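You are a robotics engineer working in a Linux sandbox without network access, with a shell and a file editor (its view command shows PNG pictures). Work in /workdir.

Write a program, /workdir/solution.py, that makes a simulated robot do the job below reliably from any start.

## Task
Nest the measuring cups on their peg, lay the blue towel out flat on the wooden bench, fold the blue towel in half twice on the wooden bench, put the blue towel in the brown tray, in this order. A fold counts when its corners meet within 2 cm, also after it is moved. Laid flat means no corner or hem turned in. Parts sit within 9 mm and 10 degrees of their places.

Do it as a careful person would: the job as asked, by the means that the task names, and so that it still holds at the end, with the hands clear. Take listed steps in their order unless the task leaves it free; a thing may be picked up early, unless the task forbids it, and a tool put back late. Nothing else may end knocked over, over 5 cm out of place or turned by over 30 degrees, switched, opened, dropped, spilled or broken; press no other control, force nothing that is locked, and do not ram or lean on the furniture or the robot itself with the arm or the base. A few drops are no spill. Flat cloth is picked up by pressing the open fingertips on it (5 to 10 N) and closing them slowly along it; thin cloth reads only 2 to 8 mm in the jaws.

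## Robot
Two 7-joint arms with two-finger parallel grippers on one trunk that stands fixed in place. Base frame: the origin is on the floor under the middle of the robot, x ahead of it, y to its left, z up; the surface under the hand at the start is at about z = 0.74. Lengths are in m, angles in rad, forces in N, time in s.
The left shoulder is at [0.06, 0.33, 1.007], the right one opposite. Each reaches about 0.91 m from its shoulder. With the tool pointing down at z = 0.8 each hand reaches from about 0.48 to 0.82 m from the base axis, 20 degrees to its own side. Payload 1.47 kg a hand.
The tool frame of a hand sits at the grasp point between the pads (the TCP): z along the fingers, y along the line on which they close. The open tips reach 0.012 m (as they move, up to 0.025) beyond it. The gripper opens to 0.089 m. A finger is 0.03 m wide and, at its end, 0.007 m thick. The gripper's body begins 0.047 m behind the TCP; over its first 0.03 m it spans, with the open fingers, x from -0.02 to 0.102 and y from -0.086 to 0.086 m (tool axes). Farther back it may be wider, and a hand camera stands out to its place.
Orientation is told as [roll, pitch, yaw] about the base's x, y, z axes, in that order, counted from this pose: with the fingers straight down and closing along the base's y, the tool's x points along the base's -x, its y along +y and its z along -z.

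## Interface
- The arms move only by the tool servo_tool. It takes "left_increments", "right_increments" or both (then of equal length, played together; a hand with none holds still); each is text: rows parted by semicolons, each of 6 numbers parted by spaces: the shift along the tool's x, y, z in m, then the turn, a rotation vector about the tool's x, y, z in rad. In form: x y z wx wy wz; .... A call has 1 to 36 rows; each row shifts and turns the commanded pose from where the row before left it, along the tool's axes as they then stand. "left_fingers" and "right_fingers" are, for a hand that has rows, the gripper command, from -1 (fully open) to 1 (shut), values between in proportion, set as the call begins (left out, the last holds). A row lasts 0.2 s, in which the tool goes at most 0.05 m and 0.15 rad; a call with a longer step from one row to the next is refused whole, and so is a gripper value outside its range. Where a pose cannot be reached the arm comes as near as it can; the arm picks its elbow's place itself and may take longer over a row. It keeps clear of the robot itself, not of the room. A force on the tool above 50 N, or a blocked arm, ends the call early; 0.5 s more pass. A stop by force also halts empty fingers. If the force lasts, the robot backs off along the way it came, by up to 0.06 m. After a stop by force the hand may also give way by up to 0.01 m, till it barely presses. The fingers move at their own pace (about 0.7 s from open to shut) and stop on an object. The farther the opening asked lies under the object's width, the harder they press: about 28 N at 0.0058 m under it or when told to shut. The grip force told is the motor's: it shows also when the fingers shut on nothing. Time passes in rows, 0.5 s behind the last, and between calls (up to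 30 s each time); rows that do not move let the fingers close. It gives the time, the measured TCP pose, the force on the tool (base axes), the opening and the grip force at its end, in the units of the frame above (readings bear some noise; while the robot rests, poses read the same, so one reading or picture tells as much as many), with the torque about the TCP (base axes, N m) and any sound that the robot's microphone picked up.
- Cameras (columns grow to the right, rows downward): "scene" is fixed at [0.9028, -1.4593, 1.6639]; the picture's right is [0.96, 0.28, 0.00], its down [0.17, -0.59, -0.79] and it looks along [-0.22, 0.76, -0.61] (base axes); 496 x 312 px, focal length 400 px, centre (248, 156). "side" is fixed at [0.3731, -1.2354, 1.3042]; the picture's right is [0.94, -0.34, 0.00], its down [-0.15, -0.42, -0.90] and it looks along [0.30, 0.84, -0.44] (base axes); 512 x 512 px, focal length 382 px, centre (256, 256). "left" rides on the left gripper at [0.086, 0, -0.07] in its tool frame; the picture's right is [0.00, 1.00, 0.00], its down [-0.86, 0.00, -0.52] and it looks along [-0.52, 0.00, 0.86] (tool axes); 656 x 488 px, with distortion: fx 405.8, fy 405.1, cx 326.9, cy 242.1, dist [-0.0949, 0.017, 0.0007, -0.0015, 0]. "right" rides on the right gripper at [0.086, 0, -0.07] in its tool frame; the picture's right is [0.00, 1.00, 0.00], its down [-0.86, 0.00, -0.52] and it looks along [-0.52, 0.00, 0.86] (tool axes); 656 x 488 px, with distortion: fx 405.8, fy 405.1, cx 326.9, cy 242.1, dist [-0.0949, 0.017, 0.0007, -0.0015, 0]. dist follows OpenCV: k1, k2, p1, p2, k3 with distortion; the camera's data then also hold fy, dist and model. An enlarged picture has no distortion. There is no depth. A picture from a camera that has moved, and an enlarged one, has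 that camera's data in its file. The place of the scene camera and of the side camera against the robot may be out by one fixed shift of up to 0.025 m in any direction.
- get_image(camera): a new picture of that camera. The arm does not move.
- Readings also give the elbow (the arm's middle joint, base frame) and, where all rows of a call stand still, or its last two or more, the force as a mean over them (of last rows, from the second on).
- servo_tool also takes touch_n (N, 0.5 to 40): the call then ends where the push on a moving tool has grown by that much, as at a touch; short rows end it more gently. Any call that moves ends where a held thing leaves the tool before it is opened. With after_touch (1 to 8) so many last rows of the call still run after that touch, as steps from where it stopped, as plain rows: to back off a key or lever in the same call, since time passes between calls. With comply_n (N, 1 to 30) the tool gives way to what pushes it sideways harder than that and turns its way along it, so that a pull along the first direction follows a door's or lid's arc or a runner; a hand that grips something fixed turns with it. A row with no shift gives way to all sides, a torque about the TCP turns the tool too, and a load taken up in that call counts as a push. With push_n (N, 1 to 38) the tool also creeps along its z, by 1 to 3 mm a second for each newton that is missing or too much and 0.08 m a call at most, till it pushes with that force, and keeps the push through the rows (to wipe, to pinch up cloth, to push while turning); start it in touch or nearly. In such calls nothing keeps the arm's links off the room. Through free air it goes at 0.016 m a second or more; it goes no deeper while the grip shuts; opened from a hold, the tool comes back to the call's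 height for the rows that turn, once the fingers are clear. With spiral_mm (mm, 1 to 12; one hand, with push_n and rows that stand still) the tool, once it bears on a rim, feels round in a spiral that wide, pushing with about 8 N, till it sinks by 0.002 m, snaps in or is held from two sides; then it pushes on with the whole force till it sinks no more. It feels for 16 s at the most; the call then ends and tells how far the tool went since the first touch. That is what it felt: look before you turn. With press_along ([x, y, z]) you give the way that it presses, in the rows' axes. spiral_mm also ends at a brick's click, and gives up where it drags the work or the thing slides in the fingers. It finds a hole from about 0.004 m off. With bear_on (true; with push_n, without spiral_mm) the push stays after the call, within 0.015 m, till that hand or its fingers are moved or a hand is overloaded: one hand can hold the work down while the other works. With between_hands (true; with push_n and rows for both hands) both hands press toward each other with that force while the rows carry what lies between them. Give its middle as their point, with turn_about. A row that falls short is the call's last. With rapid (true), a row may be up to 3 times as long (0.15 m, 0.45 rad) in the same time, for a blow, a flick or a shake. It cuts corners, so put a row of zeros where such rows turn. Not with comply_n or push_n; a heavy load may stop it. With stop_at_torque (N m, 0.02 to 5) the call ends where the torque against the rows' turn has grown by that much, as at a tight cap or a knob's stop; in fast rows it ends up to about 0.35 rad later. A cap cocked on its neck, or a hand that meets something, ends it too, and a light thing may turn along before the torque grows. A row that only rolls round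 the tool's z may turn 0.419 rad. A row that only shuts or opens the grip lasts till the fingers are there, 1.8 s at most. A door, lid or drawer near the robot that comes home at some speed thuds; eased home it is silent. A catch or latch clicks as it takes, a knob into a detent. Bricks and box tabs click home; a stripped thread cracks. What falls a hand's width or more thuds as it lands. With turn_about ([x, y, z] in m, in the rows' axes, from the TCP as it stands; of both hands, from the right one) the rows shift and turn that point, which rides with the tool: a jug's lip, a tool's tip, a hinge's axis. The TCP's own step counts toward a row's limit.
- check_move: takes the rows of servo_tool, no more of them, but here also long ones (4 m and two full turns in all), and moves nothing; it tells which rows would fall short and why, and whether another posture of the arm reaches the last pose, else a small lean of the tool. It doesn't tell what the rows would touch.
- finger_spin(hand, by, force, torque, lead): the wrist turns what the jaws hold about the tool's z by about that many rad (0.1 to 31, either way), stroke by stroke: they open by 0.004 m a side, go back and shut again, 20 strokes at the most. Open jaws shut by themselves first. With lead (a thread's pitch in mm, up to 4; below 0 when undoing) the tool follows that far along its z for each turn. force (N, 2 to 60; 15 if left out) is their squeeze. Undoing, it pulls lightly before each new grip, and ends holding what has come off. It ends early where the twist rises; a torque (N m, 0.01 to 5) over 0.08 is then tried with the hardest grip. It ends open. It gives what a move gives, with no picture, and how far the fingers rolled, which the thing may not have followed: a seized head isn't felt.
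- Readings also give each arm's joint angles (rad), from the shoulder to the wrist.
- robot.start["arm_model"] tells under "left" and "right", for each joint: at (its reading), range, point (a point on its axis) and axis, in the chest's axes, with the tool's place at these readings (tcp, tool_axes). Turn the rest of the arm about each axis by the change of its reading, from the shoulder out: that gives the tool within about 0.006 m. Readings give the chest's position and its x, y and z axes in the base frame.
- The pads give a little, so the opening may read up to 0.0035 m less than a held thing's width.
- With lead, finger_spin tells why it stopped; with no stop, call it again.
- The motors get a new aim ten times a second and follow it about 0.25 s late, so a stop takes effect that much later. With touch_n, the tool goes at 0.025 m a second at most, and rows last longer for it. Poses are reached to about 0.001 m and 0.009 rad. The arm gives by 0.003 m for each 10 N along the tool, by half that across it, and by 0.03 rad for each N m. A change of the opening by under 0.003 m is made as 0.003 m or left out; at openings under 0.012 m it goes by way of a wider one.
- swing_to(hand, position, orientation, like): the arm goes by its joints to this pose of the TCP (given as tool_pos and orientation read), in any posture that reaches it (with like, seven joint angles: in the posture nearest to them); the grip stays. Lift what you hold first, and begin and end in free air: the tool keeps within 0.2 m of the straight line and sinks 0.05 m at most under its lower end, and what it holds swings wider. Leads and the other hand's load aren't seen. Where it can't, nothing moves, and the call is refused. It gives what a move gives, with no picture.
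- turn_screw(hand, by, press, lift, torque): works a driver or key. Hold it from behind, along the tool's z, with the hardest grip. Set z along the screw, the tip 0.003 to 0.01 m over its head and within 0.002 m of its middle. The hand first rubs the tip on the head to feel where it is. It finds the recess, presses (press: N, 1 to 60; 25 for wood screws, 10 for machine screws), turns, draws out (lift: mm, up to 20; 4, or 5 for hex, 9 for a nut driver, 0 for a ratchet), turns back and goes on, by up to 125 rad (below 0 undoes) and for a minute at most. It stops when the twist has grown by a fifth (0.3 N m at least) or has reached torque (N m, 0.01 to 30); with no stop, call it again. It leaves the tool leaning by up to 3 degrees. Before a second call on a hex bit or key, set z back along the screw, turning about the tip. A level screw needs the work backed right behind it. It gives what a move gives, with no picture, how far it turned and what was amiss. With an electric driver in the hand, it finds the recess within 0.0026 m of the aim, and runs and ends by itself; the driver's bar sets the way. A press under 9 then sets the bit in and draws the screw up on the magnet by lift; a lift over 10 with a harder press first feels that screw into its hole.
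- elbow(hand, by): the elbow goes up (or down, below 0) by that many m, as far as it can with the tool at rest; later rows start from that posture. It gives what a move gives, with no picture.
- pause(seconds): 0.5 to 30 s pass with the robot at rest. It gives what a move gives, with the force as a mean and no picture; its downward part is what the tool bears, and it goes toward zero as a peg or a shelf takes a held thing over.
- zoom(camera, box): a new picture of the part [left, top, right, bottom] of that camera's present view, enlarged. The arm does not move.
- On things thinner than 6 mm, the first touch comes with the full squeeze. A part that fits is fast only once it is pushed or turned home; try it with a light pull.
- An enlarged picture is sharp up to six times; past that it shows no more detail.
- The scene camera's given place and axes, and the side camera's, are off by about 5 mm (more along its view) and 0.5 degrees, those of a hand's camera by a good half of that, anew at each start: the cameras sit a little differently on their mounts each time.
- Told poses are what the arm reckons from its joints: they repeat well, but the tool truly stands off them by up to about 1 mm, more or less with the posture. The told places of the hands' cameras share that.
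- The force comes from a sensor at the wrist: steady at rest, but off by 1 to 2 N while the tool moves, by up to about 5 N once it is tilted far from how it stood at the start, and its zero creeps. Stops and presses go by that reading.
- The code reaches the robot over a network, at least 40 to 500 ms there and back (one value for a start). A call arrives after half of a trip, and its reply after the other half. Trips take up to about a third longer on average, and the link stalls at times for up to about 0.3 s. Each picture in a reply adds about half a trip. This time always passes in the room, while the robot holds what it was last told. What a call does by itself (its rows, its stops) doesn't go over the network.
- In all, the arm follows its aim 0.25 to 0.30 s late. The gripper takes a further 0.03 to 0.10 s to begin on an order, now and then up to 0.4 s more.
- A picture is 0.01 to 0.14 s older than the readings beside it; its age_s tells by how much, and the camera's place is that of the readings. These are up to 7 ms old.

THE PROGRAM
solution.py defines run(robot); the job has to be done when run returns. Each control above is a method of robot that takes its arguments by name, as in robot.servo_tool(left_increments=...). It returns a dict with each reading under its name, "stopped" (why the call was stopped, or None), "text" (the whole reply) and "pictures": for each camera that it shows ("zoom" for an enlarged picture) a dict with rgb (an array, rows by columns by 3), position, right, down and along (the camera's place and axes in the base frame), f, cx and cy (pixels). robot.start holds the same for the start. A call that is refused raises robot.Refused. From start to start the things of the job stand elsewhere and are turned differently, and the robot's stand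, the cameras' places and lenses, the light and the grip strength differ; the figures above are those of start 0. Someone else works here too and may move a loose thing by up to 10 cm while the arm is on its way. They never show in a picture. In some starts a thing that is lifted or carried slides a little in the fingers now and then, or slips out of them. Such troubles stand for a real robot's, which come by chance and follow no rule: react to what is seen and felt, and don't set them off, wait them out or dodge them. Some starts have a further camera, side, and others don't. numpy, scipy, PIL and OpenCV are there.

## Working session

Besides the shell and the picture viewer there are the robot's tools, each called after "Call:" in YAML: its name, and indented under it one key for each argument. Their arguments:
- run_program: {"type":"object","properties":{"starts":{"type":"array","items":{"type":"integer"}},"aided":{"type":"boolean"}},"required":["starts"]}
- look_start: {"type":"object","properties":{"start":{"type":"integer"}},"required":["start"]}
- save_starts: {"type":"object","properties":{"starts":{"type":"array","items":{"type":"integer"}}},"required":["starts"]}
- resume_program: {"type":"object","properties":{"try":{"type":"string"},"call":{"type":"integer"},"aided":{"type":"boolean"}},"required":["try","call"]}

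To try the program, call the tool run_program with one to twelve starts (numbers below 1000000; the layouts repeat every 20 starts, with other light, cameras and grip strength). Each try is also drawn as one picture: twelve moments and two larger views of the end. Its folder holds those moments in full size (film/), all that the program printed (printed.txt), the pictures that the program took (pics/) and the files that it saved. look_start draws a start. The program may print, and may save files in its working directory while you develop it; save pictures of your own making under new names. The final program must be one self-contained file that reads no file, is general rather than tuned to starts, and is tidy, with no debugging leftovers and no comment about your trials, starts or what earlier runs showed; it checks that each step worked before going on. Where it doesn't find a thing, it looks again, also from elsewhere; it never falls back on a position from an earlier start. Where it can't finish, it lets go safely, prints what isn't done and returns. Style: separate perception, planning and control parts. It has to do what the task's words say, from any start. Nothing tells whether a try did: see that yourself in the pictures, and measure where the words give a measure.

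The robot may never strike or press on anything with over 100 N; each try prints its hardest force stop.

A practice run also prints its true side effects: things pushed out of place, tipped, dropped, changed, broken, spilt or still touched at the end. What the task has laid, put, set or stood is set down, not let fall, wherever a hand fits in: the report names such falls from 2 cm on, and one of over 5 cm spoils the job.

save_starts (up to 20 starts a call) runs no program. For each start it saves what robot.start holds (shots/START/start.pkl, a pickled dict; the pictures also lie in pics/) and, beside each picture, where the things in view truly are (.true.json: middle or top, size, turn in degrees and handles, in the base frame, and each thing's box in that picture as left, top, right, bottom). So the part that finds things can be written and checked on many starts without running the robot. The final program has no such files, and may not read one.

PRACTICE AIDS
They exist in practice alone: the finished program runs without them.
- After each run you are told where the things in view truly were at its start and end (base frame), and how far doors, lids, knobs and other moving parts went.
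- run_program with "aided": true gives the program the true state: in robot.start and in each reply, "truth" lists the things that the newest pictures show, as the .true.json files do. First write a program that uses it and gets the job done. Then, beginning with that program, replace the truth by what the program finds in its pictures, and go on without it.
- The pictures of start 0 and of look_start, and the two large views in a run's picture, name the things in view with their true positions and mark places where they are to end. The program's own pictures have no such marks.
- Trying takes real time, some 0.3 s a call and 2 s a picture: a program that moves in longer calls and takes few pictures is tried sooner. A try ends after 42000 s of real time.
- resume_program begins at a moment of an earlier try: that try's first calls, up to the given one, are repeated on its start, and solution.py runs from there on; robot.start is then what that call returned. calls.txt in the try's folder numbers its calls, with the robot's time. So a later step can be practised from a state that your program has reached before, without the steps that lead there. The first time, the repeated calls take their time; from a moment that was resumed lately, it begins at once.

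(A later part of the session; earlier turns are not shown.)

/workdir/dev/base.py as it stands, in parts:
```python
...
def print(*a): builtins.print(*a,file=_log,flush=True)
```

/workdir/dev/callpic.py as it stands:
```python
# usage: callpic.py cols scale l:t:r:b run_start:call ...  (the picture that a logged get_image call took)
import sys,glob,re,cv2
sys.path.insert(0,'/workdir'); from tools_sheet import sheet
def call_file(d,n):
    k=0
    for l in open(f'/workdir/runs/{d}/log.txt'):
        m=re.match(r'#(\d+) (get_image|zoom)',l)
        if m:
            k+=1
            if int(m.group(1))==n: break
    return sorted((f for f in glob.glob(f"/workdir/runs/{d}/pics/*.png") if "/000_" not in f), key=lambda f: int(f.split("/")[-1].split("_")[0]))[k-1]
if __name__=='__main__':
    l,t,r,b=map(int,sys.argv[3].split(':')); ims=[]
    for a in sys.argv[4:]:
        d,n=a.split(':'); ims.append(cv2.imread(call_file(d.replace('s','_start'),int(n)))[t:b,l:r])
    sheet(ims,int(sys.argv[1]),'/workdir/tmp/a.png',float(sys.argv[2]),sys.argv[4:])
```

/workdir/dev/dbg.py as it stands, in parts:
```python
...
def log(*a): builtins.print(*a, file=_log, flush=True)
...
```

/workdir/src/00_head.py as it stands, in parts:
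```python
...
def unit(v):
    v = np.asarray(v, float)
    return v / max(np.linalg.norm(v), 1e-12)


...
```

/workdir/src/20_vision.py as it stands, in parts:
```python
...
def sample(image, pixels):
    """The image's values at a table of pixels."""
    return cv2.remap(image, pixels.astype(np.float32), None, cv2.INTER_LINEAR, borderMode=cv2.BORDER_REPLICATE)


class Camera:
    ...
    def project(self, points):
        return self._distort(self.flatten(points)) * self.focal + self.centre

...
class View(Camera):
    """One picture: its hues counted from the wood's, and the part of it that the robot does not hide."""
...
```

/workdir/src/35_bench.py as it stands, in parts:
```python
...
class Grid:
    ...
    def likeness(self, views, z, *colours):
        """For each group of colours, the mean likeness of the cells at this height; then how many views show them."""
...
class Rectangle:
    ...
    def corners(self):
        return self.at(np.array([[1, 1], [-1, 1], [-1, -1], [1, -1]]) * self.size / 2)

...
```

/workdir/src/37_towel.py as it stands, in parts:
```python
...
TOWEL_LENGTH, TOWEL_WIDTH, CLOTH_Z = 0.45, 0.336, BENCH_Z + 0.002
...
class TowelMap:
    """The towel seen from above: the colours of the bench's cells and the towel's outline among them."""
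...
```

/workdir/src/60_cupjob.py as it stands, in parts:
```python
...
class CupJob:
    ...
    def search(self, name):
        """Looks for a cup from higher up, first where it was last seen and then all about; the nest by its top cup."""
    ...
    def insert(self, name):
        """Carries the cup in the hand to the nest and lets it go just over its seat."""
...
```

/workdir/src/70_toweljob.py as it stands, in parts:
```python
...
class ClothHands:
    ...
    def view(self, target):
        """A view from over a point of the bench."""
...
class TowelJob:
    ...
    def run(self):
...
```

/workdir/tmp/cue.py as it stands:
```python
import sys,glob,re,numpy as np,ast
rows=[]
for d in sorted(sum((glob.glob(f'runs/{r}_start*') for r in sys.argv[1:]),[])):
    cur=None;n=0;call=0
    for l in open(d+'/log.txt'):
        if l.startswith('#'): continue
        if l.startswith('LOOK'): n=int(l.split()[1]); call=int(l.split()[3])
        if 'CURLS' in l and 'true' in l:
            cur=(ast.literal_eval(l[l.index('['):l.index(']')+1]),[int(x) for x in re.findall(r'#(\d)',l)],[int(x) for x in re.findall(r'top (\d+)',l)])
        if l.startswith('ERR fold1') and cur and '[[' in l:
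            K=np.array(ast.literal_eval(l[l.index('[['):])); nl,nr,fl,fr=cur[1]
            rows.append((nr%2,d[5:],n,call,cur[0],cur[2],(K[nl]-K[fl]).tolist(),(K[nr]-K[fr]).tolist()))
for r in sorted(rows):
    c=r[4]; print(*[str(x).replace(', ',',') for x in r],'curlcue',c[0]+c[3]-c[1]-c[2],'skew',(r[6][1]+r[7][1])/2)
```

```bash
cd /workdir; cat > tmp/rej.py <<'EOF'
import sys,glob,re,numpy as np,ast
for d in sorted(sum((glob.glob(f'runs/{r}_start*') for r in sys.argv[1:]),[])):
    q='';prev=''
    for l in open(d+'/log.txt'):
        if l.startswith('LOOK'): n=int(l.split()[1])
        if l.startswith('ACTION'): prev=l
        if 'QUAD' in l: q=l
        if 'CORNERS' in l and 'flat False' in l and 'smooth near' in prev:
            C=np.array(ast.literal_eval(l[l.index('[['):l.index(']]')+2]))
            if np.abs(C[:,:2]).max()<13: print(d[5:],n,q[q.index('gaps'):].strip(),C.tolist())
        if l.startswith('ERR fold'): e=l
        if l.startswith('RESULT') and int(l.split()[3])<=int(l.split()[1]) and int(l.split()[1])<3:
            print('   ',d[5:],n,l.split()[1],q[q.index('gaps'):].strip(),re.search(r'short \[.*?\]',l).group(0),e[e.index('pairs'):e.index('flat4')] if l.split()[1]=='1' else re.search(r'max4 \d+',e).group(0), re.search(r'top [\d.]+',e).group(0))
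EOF
python3 tmp/rej.py 039 041 042 | cut -c1-260
```

```text
    041_start52 34 2 gaps [  2. 102.  12.  82.] len [215 262 292 283 277 269 259 243 208 185] wid [209 272 320 339 349 344 338 327 312 247] short [11] max4 313 top 0.787
    041_start52 46 1 gaps [16.  6.  7.  2.] len [230 232 230 230 230 230 230 230 232 232] wid [340 338 336 340 340 340 342 342 344 344] short [9, 11] pairs [ 1. -4. -2.] [ 3. -7. -1.] max4 340  top 0.764
    041_start54 29 2 gaps [4. 6. 6. 8.] len [168 170 174 174 174 175 175 175 175 173] wid [227 223 227 228 229 229 229 231 229 229] short [20] max4 61 top 0.777
    041_start55 22 2 gaps [1. 7. 5. 6.] len [172 174 172 174 174 174 176 174 172 170] wid [228 227 225 227 227 229 229 229 231 231] short [19] max4 25 top 0.762
    041_start56 11 2 gaps [2. 6. 7. 6.] len [172 173 174 173 173 173 175 175 171 167] wid [230 228 226 226 228 228 229 230 234 232] short [17] max4 26 top 0.762
    041_start56 19 2 gaps [ 2.  5. 27.  8.] len [172 172 178 182 182 183 187 193 195 178] wid [222 224 226 228 230 233 236 234 216 216] short [30] max4 53 top 0.769
041_start58 8 gaps [ 6. 10.  5.  4.] len [453 453 453 453 455 455 455 453 455 455] wid [332 337 336 334 336 334 336 332 321 330] [[1, 5, 0], [2, 3, 0], [-1, 3, 2], [12, -5, 0]]
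    041_start58 17 2 gaps [ 2. 26. 29.  2.] len [230 233 231 228 220 216 227 228 230 231] wid [248 261 271 282 293 303 312 323 332 307] short [30] max4 334 top 0.787
    041_start59 27 2 gaps [ 4.  7. 25.  3.] len [171 175 175 179 181 182 186 190 194 186] wid [224 226 228 232 234 238 241 245 227 228] short [30] max4 56 top 0.761
    041_start62 10 1 gaps [ 1.  6.  4. 16.] len [230 230 230 232 230 230 232 231 232 231] wid [340 336 336 338 336 340 342 342 342 344] short [10, 8] pairs [ 0.  5. -2.] [ 3.  4. -3.] max4 339  top 0.762
    041_start62 27 2 gaps [14. 11.  5.  2.] len [173 172 174 174 174 174 173 175 173 171] wid [223 225 226 229 231 233 235 237 239 236] short [8] max4 14 top 0.766
    042_start64 38 2 gaps [ 3.  7. 26.  6.] len [169 175 176 182 184 188 190 193 195 174] wid [226 229 230 231 233 235 237 240 233 220] short [30] max4 43 top 0.769
    042_start66 68 2 gaps [2. 5. 4. 2.] len [172 172 172 174 174 172 174 176 175 171] wid [229 225 225 226 228 227 227 229 231 229] short [24] max4 31 top 0.763
042_start66 84 gaps [6. 5. 2. 2.] len [460 458 454 454 454 454 452 452 450 446] wid [332 334 332 332 334 330 334 320 320 334] [[3, -6, 4], [2, 2, 11], [5, 8, 8], [0, 5, 0]]
    042_start66 96 2 gaps [2. 6. 5. 6.] len [170 171 173 174 173 175 171 173 171 169] wid [225 223 225 225 225 227 227 229 231 231] short [18] max4 20 top 0.761
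    042_start66 130 2 gaps [3. 5. 5. 6.] len [173 171 175 175 173 175 173 173 171 167] wid [226 225 223 223 227 227 227 229 229 229] short [22] max4 34 top 0.768
    042_start67 9 2 gaps [4. 8. 5. 6.] len [170 174 178 180 180 180 183 181 180 177] wid [225 225 223 225 225 227 231 229 232 229] short [24] max4 27 top 0.758
    042_start67 24 2 gaps [2. 6. 3. 5.] len [172 172 176 175 175 175 175 176 173 173] wid [225 225 223 223 225 226 229 227 231 229] short [21] max4 20 top 0.763
    042_start68 29 2 gaps [ 4.  6. 10. 13.] len [173 174 176 178 184 184 186 186 184 183] wid [221 221 224 225 226 228 230 230 230 228] short [24] max4 21 top 0.759
042_start69 5 gaps [ 3.  3. 13.  6.] len [458 458 458 458 461 459 460 460 461 458] wid [334 338 336 336 336 338 338 336 338 334] [[0, -3, 1], [0, -2, 0], [3, 3, 0], [2, 8, 0]]
    042_start69 10 2 gaps [4. 5. 6. 4.] len [172 174 174 177 176 180 180 178 179 177] wid [227 227 225 227 230 230 230 232 230 232] short [16] max4 12 top 0.754
042_start70 17 gaps [4. 2. 4. 4.] len [474 466 460 460 460 460 460 460 458 460] wid [339 341 337 337 339 337 337 337 337 336] [[-4, -1, 0], [6, -1, 2], [3, 7, 0], [1, 3, 0]]
042_start70 20 gaps [4. 3. 6. 6.] len [472 473 457 459 461 459 459 460 459 459] wid [338 341 339 338 340 336 336 338 337 334] [[-4, 1, 0], [6, 1, 3], [3, 6, 0], [0, 4, 0]]
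    042_start70 29 2 gaps [3. 6. 9. 5.] len [172 174 175 177 177 179 177 177 177 177] wid [225 225 223 226 227 229 231 229 231 230] short [17] max4 19 top 0.761
    042_start71 9 1 gaps [ 3.  6.  7. 17.] len [230 228 230 230 230 230 230 229 230 228] wid [338 336 338 338 338 338 336 336 342 340] short [6, 6] pairs [ 2. -1.  6.] [-1. -2.  2.] max4 337  top 0.763
    042_start71 14 1 gaps [ 3.  3.  5. 16.] len [230 228 230 232 230 230 230 228 228 228] wid [340 338 338 338 338 340 338 338 342 340] short [3, 4] pairs [2. 0. 5.] [ 0. -3.  2.] max4 338  top 0.763
    042_start72 25 2 gaps [4. 6. 5. 8.] len [172 173 174 178 178 178 179 176 174 174] wid [227 225 224 228 226 226 230 228 230 230] short [22] max4 25 top 0.764
    042_start72 32 2 gaps [3. 7. 5. 7.] len [172 172 174 176 174 176 176 174 171 169] wid [225 225 223 225 227 227 229 231 229 229] short [22] max4 35 top 0.767
    042_start72 56 2 gaps [3. 6. 7. 6.] len [172 174 174 176 175 175 177 177 173 171] wid [225 223 223 225 226 229 229 231 231 231] short [25] max4 26 top 0.762
    042_start73 8 2 gaps [ 3.  8. 10.  4.] len [173 176 176 180 182 182 184 182 184 184] wid [222 225 224 226 228 230 230 232 232 226] short [24] max4 25 top 0.759
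    042_start74 26 2 gaps [4. 5. 7. 3.] len [172 172 176 178 176 179 180 180 182 183] wid [222 224 224 226 228 226 228 230 232 228] short [20] max4 22 top 0.757
    042_start74 37 1 gaps [16.  5.  6.  2.] len [226 230 230 230 228 228 228 228 228 230] wid [334 338 336 336 338 338 338 338 342 344] short [5, 5] pairs [0. 3. 1.] [1. 5. 2.] max4 340  top 0.764
    042_start74 53 2 gaps [2. 7. 4. 4.] len [172 172 174 174 172 173 174 173 171 169] wid [227 222 221 223 227 225 229 229 229 227] short [23] max4 21 top 0.775
    042_start75 8 2 gaps [4. 7. 8. 7.] len [170 174 176 178 180 182 184 182 182 181] wid [224 224 224 224 226 228 230 232 232 230] short [25] max4 25 top 0.765
    042_start75 21 2 gaps [1. 6. 6. 4.] len [173 172 172 176 174 175 175 175 173 172] wid [227 225 223 226 227 227 229 231 231 233] short [16] max4 15 top 0.759
    042_start75 29 2 gaps [2. 6. 5. 7.] len [172 174 174 176 176 176 176 176 174 173] wid [227 225 223 225 225 227 229 231 231 231] short [20] max4 17 top 0.764
```

```bash
cd /workdir; sed -n 1,104p src/35_bench.py | sed -n 1,60p; cat > tmp/cuetest.py <<'EOF'
import sys,glob,json,re,ast
sys.path.insert(0,'/workdir'); sys.path.insert(0,'/workdir/dev')
for f in sorted(glob.glob('/workdir/src/[0-3]*')): exec(open(f).read())
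from callpic import call_file
def load_pic(f):
    d=json.load(open(f[:-4]+'.json')); d['rgb']=cv2.imread(f)[:,:,::-1].copy(); return d
class S:
    def may_be_cloth(s,xy): return (xy[...,0]>0.225)&(xy[...,1]<s.y)
def margin(q,k,view):
    c=q.corners[k]; along,inward=unit(q.corners[3*(k-1)]-c),unit(q.corners[3-k]-c)
    s,t=np.arange(0.006,0.11,0.001),np.arange(-0.008,0.024,0.0005)
    P=c+s[:,None,None]*along+t[None,:,None]*inward
    blue=sample(view.likeness('blue'),view.project(np.dstack([P,np.full(P.shape[:2],CLOTH_Z)])))
    rows=cv2.erode((blue[:,t>0.016].mean(1)<0.3).astype(np.uint8)[:,None],np.ones((9,1),np.uint8))[:,0]>0
    return (blue[rows]>0.5).sum(1).mean()*0.5, (blue[rows][:,t<0.012].max(1)).mean()
import subprocess
for l in subprocess.run('python3 tmp/cue.py 041 042',shell=True,capture_output=True,text=True).stdout.splitlines():
    w=l.split(); v=View(load_pic(call_file(w[1],int(w[3]))))
    lg=open('runs/%s/log.txt'%w[1]).read(); sc=S(); sc.y=float(re.search(r'ATTEMPT 0 lane (\S+) width (\S+)',lg).group(1))+float(re.search(r'ATTEMPT 0 lane (\S+) width (\S+)',lg).group(2))/2
    m=TowelMap([v],sc); a,b=margin(m.quad,1,v),margin(m.quad,2,v)
    print(w[0],w[1],w[2],'skew',w[-1],'L %.1f R %.1f  max L %.2f R %.2f'%(a[0],b[0],a[1],b[1]),'OK' if (a[1]>b[1])==(w[0]=='0') else 'WRONG')
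EOF
python3 tmp/cuetest.py
```

```text
# ----------------------------------------------------------------------------
# Perception: the bench from above
# ----------------------------------------------------------------------------
BOARD_SIZE, TRAY_SIZE, TRAY_HEIGHT, TRAY_FLOOR = (0.36, 0.23), (0.29, 0.225), 0.035, 0.006


class Grid:
    """A level map of the bench: rows run along x and columns along y."""

    def __init__(self, step, low=(0.1, -0.8), high=(1.1, 0.75)):
        self.step, self.low = step, np.array(low)
        self.xy = np.dstack(np.meshgrid(*(np.arange(a, b, step) for a, b in zip(low, high)), indexing="ij"))

    def cells(self, xy):
        """Plane points as (column, row)."""
        return ((np.asarray(xy)[..., :2] - self.low) / self.step)[..., ::-1]

    def points(self, cells):
        return np.asarray(cells, float)[..., ::-1] * self.step + self.low

    def likeness(self, views, z, *colours):
        """For each group of colours, the mean likeness of the cells at this height; then how many views show them."""
        points = np.dstack([self.xy, np.full(self.xy.shape[:2], z)])
        sums, count = np.zeros((len(colours),) + points.shape[:2], np.float32), np.zeros(points.shape[:2], np.float32)
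        for view in views:
            pixels = view.project(points)
            shown = view.shows(pixels) & ((points - view.pose.place) @ view.pose.axes[:, 2] > 0.05)
            sums += [sample(view.likeness(*names), pixels) * shown for names in colours]
            count += shown
        return (*(sums / np.maximum(count, 1)), count)


class Rectangle:
    """A rectangle in the plane: its middle, the heading of its first side, and the lengths of both."""

    def __init__(self, middle, angle, size):
        self.middle, self.angle, self.size = np.array(middle[:2], float), float(angle), np.array(size, float)
        self.axes = np.array([direction(angle), normal(direction(angle))])

    def local(self, points):
        return (np.asarray(points)[..., :2] - self.middle) @ self.axes.T

    def at(self, local):
        return self.middle + np.asarray(local) @ self.axes

    def corners(self):
        return self.at(np.array([[1, 1], [-1, 1], [-1, -1], [1, -1]]) * self.size / 2)

    def border(self):
        return np.linspace(self.corners(), np.roll(self.corners(), 1, 0), 12, endpoint=False).reshape(-1, 2)

    def gap(self, points):
        """How far each point lies outside; below zero inside."""
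        beyond = np.abs(self.local(points)) - self.size / 2
        return np.linalg.norm(np.maximum(beyond, 0), axis=-1) + np.minimum(beyond.max(-1), 0)


def best_rectangle(grid, worth, size, angles):
0 041_start52 24 skew -8.0 L 0.0 R 0.0  max L 0.10 R 0.00 OK
0 041_start52 56 skew -2.0 L 0.0 R 0.0  max L 0.00 R 0.00 WRONG
0 041_start53 7 skew -7.0 L 1.4 R 0.0  max L 0.25 R 0.00 OK
0 041_start53 15 skew -3.0 L 0.0 R 0.0  max L 0.00 R 0.00 WRONG
0 041_start55 21 skew -8.5 L 0.0 R 0.0  max L 0.02 R 0.00 OK
0 041_start55 29 skew -7.5 L 0.0 R 0.0  max L 0.02 R 0.00 OK
0 041_start56 10 skew -0.5 L 0.0 R 0.0  max L 0.00 R 0.00 WRONG
0 041_start56 18 skew -5.5 L 0.3 R 0.0  max L 0.19 R 0.00 OK
0 041_start56 31 skew -5.5 L 0.0 R 0.0  max L 0.03 R 0.00 OK
0 041_start59 26 skew -6.5 L 0.0 R 0.0  max L 0.01 R 0.00 OK
0 041_start61 11 skew -4.5 L 0.0 R 0.0  max L 0.00 R 0.00 WRONG
0 041_start62 10 skew -4.5 L 0.0 R 0.0  max L 0.00 R 0.00 WRONG
0 041_start63 14 skew -4.0 L 0.6 R 0.0  max L 0.20 R 0.00 OK
0 042_start64 22 skew -5.5 L 1.9 R 0.0  max L 0.56 R 0.00 OK
0 042_start66 67 skew -7.5 L 0.0 R 0.0  max L 0.00 R 0.00 OK
0 042_start66 95 skew -5.5 L 0.7 R 0.0  max L 0.24 R 0.00 OK
0 042_start66 129 skew -4.5 L 0.0 R 0.0  max L 0.02 R 0.00 OK
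0 042_start67 8 skew -5.5 L 0.2 R 0.0  max L 0.16 R 0.00 OK
0 042_start67 23 skew -7.0 L 0.9 R 0.0  max L 0.24 R 0.00 OK
0 042_start68 28 skew -4.0 L 0.0 R 0.0  max L 0.07 R 0.00 OK
0 042_start69 9 skew -2.0 L 0.0 R 0.0  max L 0.00 R 0.00 WRONG
0 042_start70 28 skew -2.0 L 0.0 R 0.0  max L 0.00 R 0.00 WRONG
0 042_start70 72 skew -3.5 L 0.0 R 0.0  max L 0.03 R 0.00 OK
0 042_start71 9 skew -1.5 L 0.0 R 0.0  max L 0.00 R 0.00 WRONG
0 042_start71 14 skew -1.5 L 0.0 R 0.0  max L 0.00 R 0.00 WRONG
0 042_start71 27 skew -4.0 L 0.8 R 0.0  max L 0.29 R 0.00 OK
0 042_start72 24 skew -2.5 L 0.0 R 0.0  max L 0.00 R 0.00 WRONG
0 042_start72 31 skew -6.5 L 1.2 R 0.0  max L 0.23 R 0.00 OK
0 042_start72 55 skew -4.5 L 0.3 R 0.0  max L 0.15 R 0.00 OK
0 042_start72 78 skew -5.5 L 1.0 R 0.0  max L 0.25 R 0.00 OK
0 042_start73 7 skew -5.5 L 0.7 R 0.0  max L 0.21 R 0.00 OK
0 042_start73 18 skew -6.5 L 0.9 R 0.0  max L 0.21 R 0.00 OK
0 042_start74 25 skew -4.0 L 0.0 R 0.0  max L 0.00 R 0.00 WRONG
0 042_start75 7 skew -5.5 L 0.5 R 0.0  max L 0.25 R 0.00 OK
0 042_start75 20 skew -8.5 L 0.0 R 0.0  max L 0.05 R 0.00 OK
0 042_start75 28 skew -5.5 L 0.0 R 0.0  max L 0.02 R 0.00 OK
1 041_start52 33 skew 6.5 L 0.0 R 0.4  max L 0.00 R 0.20 OK
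1 041_start52 46 skew 5.5 L 0.0 R 0.0  max L 0.00 R 0.02 OK
1 041_start54 28 skew 12.5 L 0.0 R 0.0  max L 0.00 R 0.00 OK
1 041_start54 60 skew 3.5 L 0.0 R 0.1  max L 0.00 R 0.15 OK
1 041_start57 13 skew 2.5 L 0.0 R 0.0  max L 0.00 R 0.00 OK
1 041_start58 16 skew 4.5 L 0.0 R 0.5  max L 0.00 R 0.29 OK
1 041_start58 22 skew 3.5 L 0.0 R 0.0  max L 0.00 R 0.02 OK
1 041_start59 10 skew 4.0 L 0.0 R 0.0  max L 0.00 R 0.00 OK
1 041_start59 36 skew 3.5 L 0.0 R 0.0  max L 0.00 R 0.00 OK
1 041_start60 9 skew 3.5 L 0.0 R 0.0  max L 0.00 R 0.00 OK
1 041_start62 26 skew 5.0 L 0.0 R 0.4  max L 0.00 R 0.23 OK
1 042_start64 37 skew 6.0 L 0.0 R 0.0  max L 0.00 R 0.00 OK
1 042_start65 33 skew 4.5 L 0.0 R 0.0  max L 0.00 R 0.00 OK
1 042_start65 71 skew 2.5 L 0.0 R 0.0  max L 0.00 R 0.00 OK
1 042_start66 23 skew 3.0 L 0.0 R 0.0  max L 0.00 R 0.00 OK
1 042_start66 46 skew 3.5 L 0.0 R 0.0  max L 0.00 R 0.00 OK
1 042_start66 118 skew 5.0 L 0.0 R 0.0  max L 0.00 R 0.02 OK
1 042_start68 62 skew 6.5 L 0.0 R 0.1  max L 0.00 R 0.07 OK
1 042_start69 23 skew 5.0 L 0.0 R 0.0  max L 0.00 R 0.01 OK
1 042_start70 43 skew 3.5 L 0.0 R 0.0  max L 0.00 R 0.00 OK
1 042_start70 60 skew 3.5 L 0.0 R 0.0  max L 0.00 R 0.00 OK
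1 042_start72 93 skew 7.0 L 0.0 R 0.0  max L 0.00 R 0.00 OK
1 042_start74 37 skew 4.0 L 0.0 R 0.0  max L 0.00 R 0.04 OK
1 042_start74 52 skew 3.5 L 0.0 R 0.0  max L 0.00 R 0.01 OK
1 042_start74 66 skew 1.0 L 0.0 R 0.0  max L 0.00 R 0.00 OK
1 042_start75 48 skew 3.5 L 0.0 R 0.0  max L 0.00 R 0.00 OK
```

```bash
cd /workdir && wc -l src/* && cat src/00_head.py src/37_towel.py
```

```text
   131 src/00_head.py
   253 src/20_vision.py
   242 src/30_cups.py
   104 src/35_bench.py
   228 src/37_towel.py
   138 src/40_plan.py
   173 src/42_plan_cups.py
   335 src/44_plan_towel.py
   179 src/50_control.py
   244 src/60_cupjob.py
   454 src/70_toweljob.py
    70 src/90_run.py
  2551 total
"""Nest the measuring cups, lay the towel flat, fold it twice and put it in the tray."""
from functools import cached_property, lru_cache
from itertools import combinations, product

import cv2
import numpy as np
from scipy.spatial.transform import Rotation

HANDS = ("left", "right")
SIDE = {"left": 1.0, "right": -1.0}
OTHER = {"left": "right", "right": "left"}
UP = np.array([0.0, 0.0, 1.0])
BENCH_Z = 0.74

# ----------------------------------------------------------------------------
# Geometry
# ----------------------------------------------------------------------------
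FINGERS_DOWN = np.diag([-1.0, 1.0, -1.0])


def unit(v):
    v = np.asarray(v, float)
    return v / max(np.linalg.norm(v), 1e-12)


def wrap(angle):
    return (angle + np.pi) % (2 * np.pi) - np.pi


def heading(v):
    return float(np.arctan2(v[1], v[0]))


def direction(angle):
    return np.array([np.cos(angle), np.sin(angle)])


def normal(v):
    """The plane vector turned a quarter turn counterclockwise."""
    return np.array([-v[1], v[0]])


def at_height(xy, z):
    return np.array([xy[0], xy[1], z])


def turn(vector):
    return cv2.Rodrigues(np.asarray(vector, float))[0]


def turn_vector(matrix):
    return Rotation.from_matrix(matrix).as_rotvec()


def tool_axes(yaw, lean=(0.0, 0.0)):
    """Fingers down at this yaw, then swung toward the plane vector lean by its length (rad)."""
    return turn([lean[1], -lean[0], 0.0]) @ turn([0.0, 0.0, yaw]) @ FINGERS_DOWN


class Pose:
    """A place and axes (the columns of a rotation); a * b is b, given in the frame a."""

    def __init__(self, place=(0.0, 0.0, 0.0), axes=np.eye(3)):
        self.place, self.axes = np.array(place, float), np.array(axes, float)

    def __mul__(self, other):
        return Pose(self.apply(other.place), self.axes @ other.axes)

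    def apply(self, points):
        return np.asarray(points) @ self.axes.T + self.place

    def inverse(self):
        return Pose(-self.place @ self.axes, self.axes.T)

    def moved(self, shift, twist=(0.0, 0.0, 0.0)):
        """Shifted and turned along the axes of the frame it is given in."""
        return Pose(self.place + shift, turn(twist) @ self.axes)

    def offset_from(self, other):
        """The shift and twist by which the other pose is moved onto this one."""
        return np.r_[self.place - other.place, turn_vector(self.axes @ other.axes.T)]

    def toward(self, other, share):
        return self.moved(*(share * other.offset_from(self)).reshape(2, 3))

    def angle_to(self, other):
        return float(np.linalg.norm(turn_vector(self.axes.T @ other.axes)))

    def distance_to(self, other):
        return float(np.linalg.norm(self.place - other.place))


def circle(radius, z, x=0.0, count=64):
    angles = np.arange(count) * 2 * np.pi / count
    return np.c_[x + radius * np.cos(angles), radius * np.sin(angles), np.full(count, z)]


def box(xs, ys, zs):
    return np.array([[x, y, z] for x in xs for y in ys for z in zs], float)


# ----------------------------------------------------------------------------
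# The hand, in its tool frame
# ----------------------------------------------------------------------------
FULL_OPENING = 0.0888
ARM_RADIUS = 0.06
BALL = np.r_[circle(1.08, 0.0, count=8), circle(0.76, 0.76, count=8), circle(0.76, -0.76, count=8), [UP, -UP]]
HAND_BALLS = np.array([[0.086, 0, -0.07, 0.032]] + [[0, side * 0.03, z, radius] for side in (1, -1) for z, radius in
                                                    ((-0.015, 0.03), (-0.075, 0.042), (-0.125, 0.042))])
CAMERA = Pose([0.0863, 0.0, -0.0704], turn([0, -0.5434, 0]) @ turn([0, 0, np.pi / 2]))


def tip_reach(opening):
    """How far the fingertips stand beyond the TCP; they swing on links as they close."""
    return float(np.interp(opening, [0.0, 0.02, 0.05, 0.07, FULL_OPENING], [0.0275, 0.027, 0.024, 0.0195, 0.0125]))


def finger_parts(opening):
    """The two fingers with their links, each as the corner points of a convex body."""
    tip, pad = tip_reach(opening), opening / 2
    finger = np.r_[box((-0.016, 0.016), (pad, pad + 0.009), (tip + 0.001,)),
                   box((-0.017, 0.017), (pad, pad + 0.013), (tip - 0.04,))]
    link = box((-0.019, 0.019), (pad - 0.002, pad + 0.035), (tip - 0.038, tip - 0.075))
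    return [part * [1, side, 1] for part in (finger, link) for side in (1, -1)]


def hand_parts(opening):
    """The fingers, the gripper's body and the camera with its stalk."""
    return finger_parts(opening) + [box((-0.04, 0.04), (-0.066, 0.066), (-0.06, -0.15)),
                                    np.r_[box((0.066, 0.106), (-0.022, 0.022), (-0.052, -0.088)),
                                          box((0.03,), (-0.01, 0.01), (-0.115, -0.13))]]


# ----------------------------------------------------------------------------
# Perception: the towel
# ----------------------------------------------------------------------------
TOWEL_LENGTH, TOWEL_WIDTH, CLOTH_Z = 0.45, 0.336, BENCH_Z + 0.002
BLUE, PALE, BARE = range(3)
CLOTH_SHADES = {BLUE: ("blue",), PALE: ("white", "grey")}
ANY_CLOTH = CLOTH_SHADES[BLUE] + CLOTH_SHADES[PALE]
# The stripes run along the short edges; these are the bands on both sides of each of the two hems.
HEM_BANDS = {"blue": [(-0.015, 0.0, BARE), (0.0, 0.019, BLUE), (0.019, 0.041, PALE), (0.041, 0.063, PALE)],
             "white": [(-0.015, 0.0, BARE), (0.0, 0.021, PALE), (0.021, 0.0435, BLUE), (0.0435, 0.064, PALE)]}
SURE = 0.72  # the score from which a corner counts as recognised


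class Corner:
    """A corner of the towel, with the ways along its long edge and along its hem, and how well it shows.

    Its place is where the two edges would meet; gap tells how much of the tip is curled or turned in.
    """

    def __init__(self, place, inward, along, hem=None, score=0.0, gap=0.0):
        self.place, self.inward, self.along, self.hem, self.score, self.gap = place, inward, along, hem, score, gap

    def at(self, inward, along):
        return self.place + inward * self.inward + along * self.along


@lru_cache(maxsize=None)
def corner_patches(hem):
    """The patches of one colour along both edges of a corner, short of its tip, as (points, colour)."""
    def patch(inward, along):
        return np.dstack(np.meshgrid(np.linspace(*inward, 4), np.linspace(*along, 4))).reshape(-1, 2)

    patches = [(patch((near + 0.003, far - 0.003), along), colour) for near, far, colour in HEM_BANDS[hem]
               for along in ((0.04, 0.06), (0.07, 0.095))]
    patches += [(patch((0.047, 0.06), (0.002, 0.016)), PALE), (patch((0.035, 0.06), (-0.012, -0.002)), BARE),
                (patch((-0.012, 0.025), (-0.015, -0.006)), BARE)]
    return np.array([points for points, _ in patches]), np.array([colour for _, colour in patches])


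class TowelMap:
    """The towel seen from above: the colours of the bench's cells and the towel's outline among them."""

    def __init__(self, views, scene):
        self.grid, self.views = Grid(0.002, (0.16, -0.76), (1.04, 0.5)), views
        blue, pale, count = self.grid.likeness(views, CLOTH_Z, *CLOTH_SHADES.values())
        self.seen, possible = count > 0, scene.may_be_cloth(self.grid.xy)
        blue, pale = blue * possible, pale * possible
        self.colours = np.dstack([blue, pale, np.clip(self.seen - blue - pale, 0, 1)]).astype(np.float32)
        cloth = cv2.morphologyEx((blue + pale > 0.5).astype(np.uint8), cv2.MORPH_OPEN, np.ones((3, 3), np.uint8))
        _, labels = cv2.connectedComponents(cloth)
        stripes = np.bincount(labels.ravel(), ((blue > 0.6) & (cloth > 0)).ravel())
        self.found = stripes.max() * self.grid.step ** 2 > 0.0008
        self.mask = np.zeros_like(cloth)
        if self.found:
            contour = max(cv2.findContours((labels == stripes.argmax()).astype(np.uint8), cv2.RETR_EXTERNAL,
                                           cv2.CHAIN_APPROX_NONE)[0], key=len)
            cv2.fillPoly(self.mask, [contour], 1)
            self.outline = self.grid.points(contour[:, 0])
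            self.points = self.grid.xy[self.mask > 0]
            self.middle, self.share = self.points.mean(0), len(self.points) * self.grid.step ** 2 / (TOWEL_LENGTH * TOWEL_WIDTH)
            self.is_spread = self.share > 0.85

    def colours_at(self, points):
        cells = self.grid.cells(points)
        return sample(self.colours, cells.reshape(len(cells), -1, 2)).reshape(cells.shape[:-1] + (3,))

    def gap_to(self, point):
        return float(np.linalg.norm(self.outline - point, axis=1).min())

    def covers(self, points):
        """For each point, from 0 to 1, whether it lies on the towel."""
        return sample(self.mask.astype(np.float32), self.grid.cells(points)[None])[0]

    def chord(self, start, end):
        """The length of the cloth on the line through two points."""
        way = unit(end - start)
        return 0.001 * float(self.covers(start + np.arange(-0.04, (end - start) @ way + 0.04, 0.001)[:, None] * way).sum())

    @cached_property
    def tips(self):
        """The points at which the outline juts out, the sharpest first, each with the way into the cloth."""
        radius, tips = 0.025, []
        near = [self.points[np.linalg.norm(self.points - point, axis=1) < radius] for point in self.outline[::2]]
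        shares = np.array([len(points) for points in near]) * self.grid.step ** 2 / (np.pi * radius ** 2)
        for k in np.argsort(shares):
            point = self.outline[2 * k]
            if shares[k] < 0.46 and all(np.linalg.norm(point - other) > radius for other, _ in tips):
                tips.append((point, unit(near[k].mean(0) - point)))
        return tips

    def match_corner(self, guess, hem, reach, twist):
        """The corner with this hem that shows best within reach and twist of a guess."""
        patches, colours = corner_patches(hem)
        shifts = np.dstack(np.meshgrid(*[np.linspace(-reach, reach, 7)] * 2)).reshape(-1, 2)
        frames = np.array([[guess.inward, guess.along] @ turn(-angle * UP)[:2, :2]
                           for angle in np.linspace(-twist, twist, 11)])
        points = guess.place + shifts[:, None, None, None] + (patches @ frames[:, None])
        shown = self.colours_at(points.reshape((-1,) + points.shape[2:])).mean(2)[:, np.arange(len(colours)), colours]
        best = (shown.mean(1) + 0.3 * shown.min(1)).argmax()
        place = guess.place + shifts[best // len(frames)]
        return Corner(place, *frames[best % len(frames)], hem, float(shown[best].min()), self.gap_to(place))

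    @cached_property
    def corners(self):
        """The corners that are recognised at the tips of the outline, the best first."""
        found, corners = [], []
        for point, way in self.tips:
            edges = unit(way + normal(way)), unit(way - normal(way))
            for order, hem in product((1, -1), HEM_BANDS):
                corner = Corner(point - 0.006 * way, *edges[::order])
                for reach, twist in ((0.024, 0.55), (0.008, 0.12), (0.003, 0.04)):
                    corner = self.match_corner(corner, hem, reach, twist)
                found.append(corner)
        for corner in sorted(found, key=lambda corner: 8 * corner.gap - corner.score):
            sure = corner.score > (SURE if corner.gap < 0.018 else 0.93) and corner.gap < 0.026
            if sure and all(np.linalg.norm(corner.place - other.place) > 0.035 for other in corners):
                corners.append(corner)
        return corners

    def traces(self, point):
        """The outline from near a point on, in both senses, each with 1 if the cloth lies to its left, else -1."""
        run = np.roll(self.outline, -np.linalg.norm(self.outline - point, axis=1).argmin(), 0)
        sense = np.sign(cv2.contourArea(run.astype(np.float32), oriented=True))
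        return (run, sense), (run[::-1], -sense)

    @cached_property
    def quad(self):
        return Quad(self)

    def hidden(self):
        """The points of the outline beyond which the views show nothing."""
        beside = cv2.dilate((~self.seen).astype(np.uint8), np.ones((9, 9), np.uint8))
        return self.grid.xy[(beside > 0) & (self.mask > 0)]

    def near_hem(self):
        """The shades of the flat towel's near hem."""
        corners = self.quad.corners
        colours = self.colours_at(np.linspace(*(0.98 * corners[[1, 2]] + 0.02 * corners[[0, 3]]), 30)).mean(0)
        return CLOTH_SHADES[BLUE if colours[BLUE] > colours[PALE] else PALE]

    def tray_around(self):
        """The share of the outline beyond which the tray shows."""
        brown, _ = self.grid.likeness(self.views, CLOTH_Z, ("brown",))
        inner, outer = (cv2.dilate(self.mask, np.ones((size, size), np.uint8)) for size in (5, 9))
        return float((brown[outer > inner] > 0.5).mean())


class Quad:
    """The four straight edges that fit the towel's outline.

    The corners are the far left, near left, near right and far right one; the sides left, near, right and far.
    """

    def __init__(self, towel):
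        middle, size, angle = cv2.minAreaRect(towel.outline.astype(np.float32))
        turns = int(np.round(angle / 90))
        frame = Rectangle(middle, np.radians(angle - 90 * turns), np.roll(size, turns))
        local, lines = frame.local(towel.outline), []
        for axis, sign in ((0, 1), (1, 1), (0, -1), (1, -1)):
            edge = (np.abs(local[:, 1 - axis]) < 0.42 * frame.size[1 - axis]) & (sign * local[:, axis] > 0)
            points = towel.outline[edge] if edge.sum() > 5 else towel.outline
            line = cv2.fitLine(points.astype(np.float32), cv2.DIST_L1, 0, 1e-4, 1e-3).ravel()
            out = normal(line[:2]) * np.sign(sign * normal(line[:2]) @ frame.axes[axis])
            lines.append(np.r_[out, out @ line[2:] + towel.grid.step / 2])
        pairs = np.stack([lines, np.roll(lines, -1, 0)], 1)
        self.corners = np.array([np.linalg.lstsq(pair[:, :2], pair[:, 2], rcond=None)[0] for pair in pairs])
        self.sides = np.linalg.norm(self.corners - np.roll(self.corners, -1, 0), axis=1)
        self.middles = (self.corners + np.roll(self.corners, -1, 0)) / 2
        self.gaps = np.array([towel.gap_to(corner) for corner in self.corners])
        self.lengths = [towel.chord(*ends) for ends in np.linspace(self.corners[[0, 1]], self.corners[[3, 2]], 12)[1:-1]]
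        self.widths = [towel.chord(*ends) for ends in np.linspace(self.corners[[0, 3]], self.corners[[1, 2]], 12)[1:-1]]

    def matches(self, length, width, under, over, gap):
        """Whether it is a full rectangle of this length (outward from the robot) and width, with no corner missing."""
        errors = np.r_[np.subtract(self.lengths, length), np.subtract(self.widths, width)]
        return -under < errors.min() and errors.max() < over and self.gaps.max() < gap

    def is_flat(self, slack=0.0):
        return self.matches(TOWEL_LENGTH, TOWEL_WIDTH, 0.011 + 2 * slack, 0.02, 0.012 + slack)

    def is_half(self, slack=0.0):
        return self.matches(TOWEL_LENGTH / 2, TOWEL_WIDTH, 0.01 + slack, 0.015 + slack, 0.013 + slack)

    def is_quarter(self, slack=0.0, turned=False):
        sides = (TOWEL_WIDTH / 2, TOWEL_LENGTH / 2)[::-1 if turned else 1]
        return self.matches(*sides, 0.01 + slack, 0.016 + slack, 0.0125 + slack)

    def shortfall(self, k, views, shades):
        """By how much, up to 0.03 m, cloth of these shades stays short of a corner in the views."""
        corner = self.corners[k]
        grid, edges = Grid(0.001, corner - 0.04, corner + 0.04), self.corners[[k - 1, (k + 1) % 4]] - corner
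        inside = np.all((grid.xy - corner) @ edges.T > -0.004 * np.linalg.norm(edges, axis=1), axis=-1)
        own = (grid.likeness(views, CLOTH_Z, shades)[0] > 0.5) & inside
        patches = cv2.morphologyEx(own.astype(np.uint8), cv2.MORPH_OPEN, np.ones((7, 7), np.uint8))
        return float(np.linalg.norm(grid.xy[patches > 0] - corner, axis=1).min(initial=0.03))

    def has_far_hem(self):
        return abs(self.sides[3] - TOWEL_WIDTH) < 0.06 and min(self.sides[[0, 2]]) > 0.27 and max(self.gaps[[0, 3]]) < 0.06

    def hems(self):
        """The pairs of corners at the ends of those sides that are as long as a hem, the neatest first."""
        pairs = []
        for k in np.flatnonzero(np.abs(self.sides - TOWEL_WIDTH) < 0.03):
            ends = [(k, k - 1, (k + 1) % 4), ((k + 1) % 4, (k + 2) % 4, k)]
            pairs.append([Corner(self.corners[at], *(unit(self.corners[other] - self.corners[at]) for other in others),
                                 "any", 1.0, self.gaps[at]) for at, *others in ends])
        return sorted((pair for pair in pairs if max(corner.gap for corner in pair) < 0.045),
                      key=lambda pair: sum(corner.gap for corner in pair))


def hem_pairs(corners):
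    """The pairs of corners that may be the two ends of one hem."""
    for first, second in combinations(corners, 2):
        apart = second.place - first.place
        facing = min(first.along @ unit(apart), -second.along @ unit(apart)) > 0.8 and np.linalg.norm(apart) > 0.24
        clear = min(first.score, second.score) > 0.92 and max(first.gap, second.gap) < 0.008
        if first.hem == second.hem and np.linalg.norm(apart) < TOWEL_WIDTH + 0.015 and (facing or clear):
            yield first, second


def cloth_share(view, place):
    """The share of a rectangle of the bench in which a view shows the towel."""
    grid = Grid(0.005, place.middle - 0.2, place.middle + 0.2)
    cloth, count = grid.likeness([view], CLOTH_Z, ANY_CLOTH)
    shown = (place.gap(grid.xy) < 0) & (count > 0)
    return (cloth[shown] > 0.5).sum() / max(shown.sum(), 1)
```

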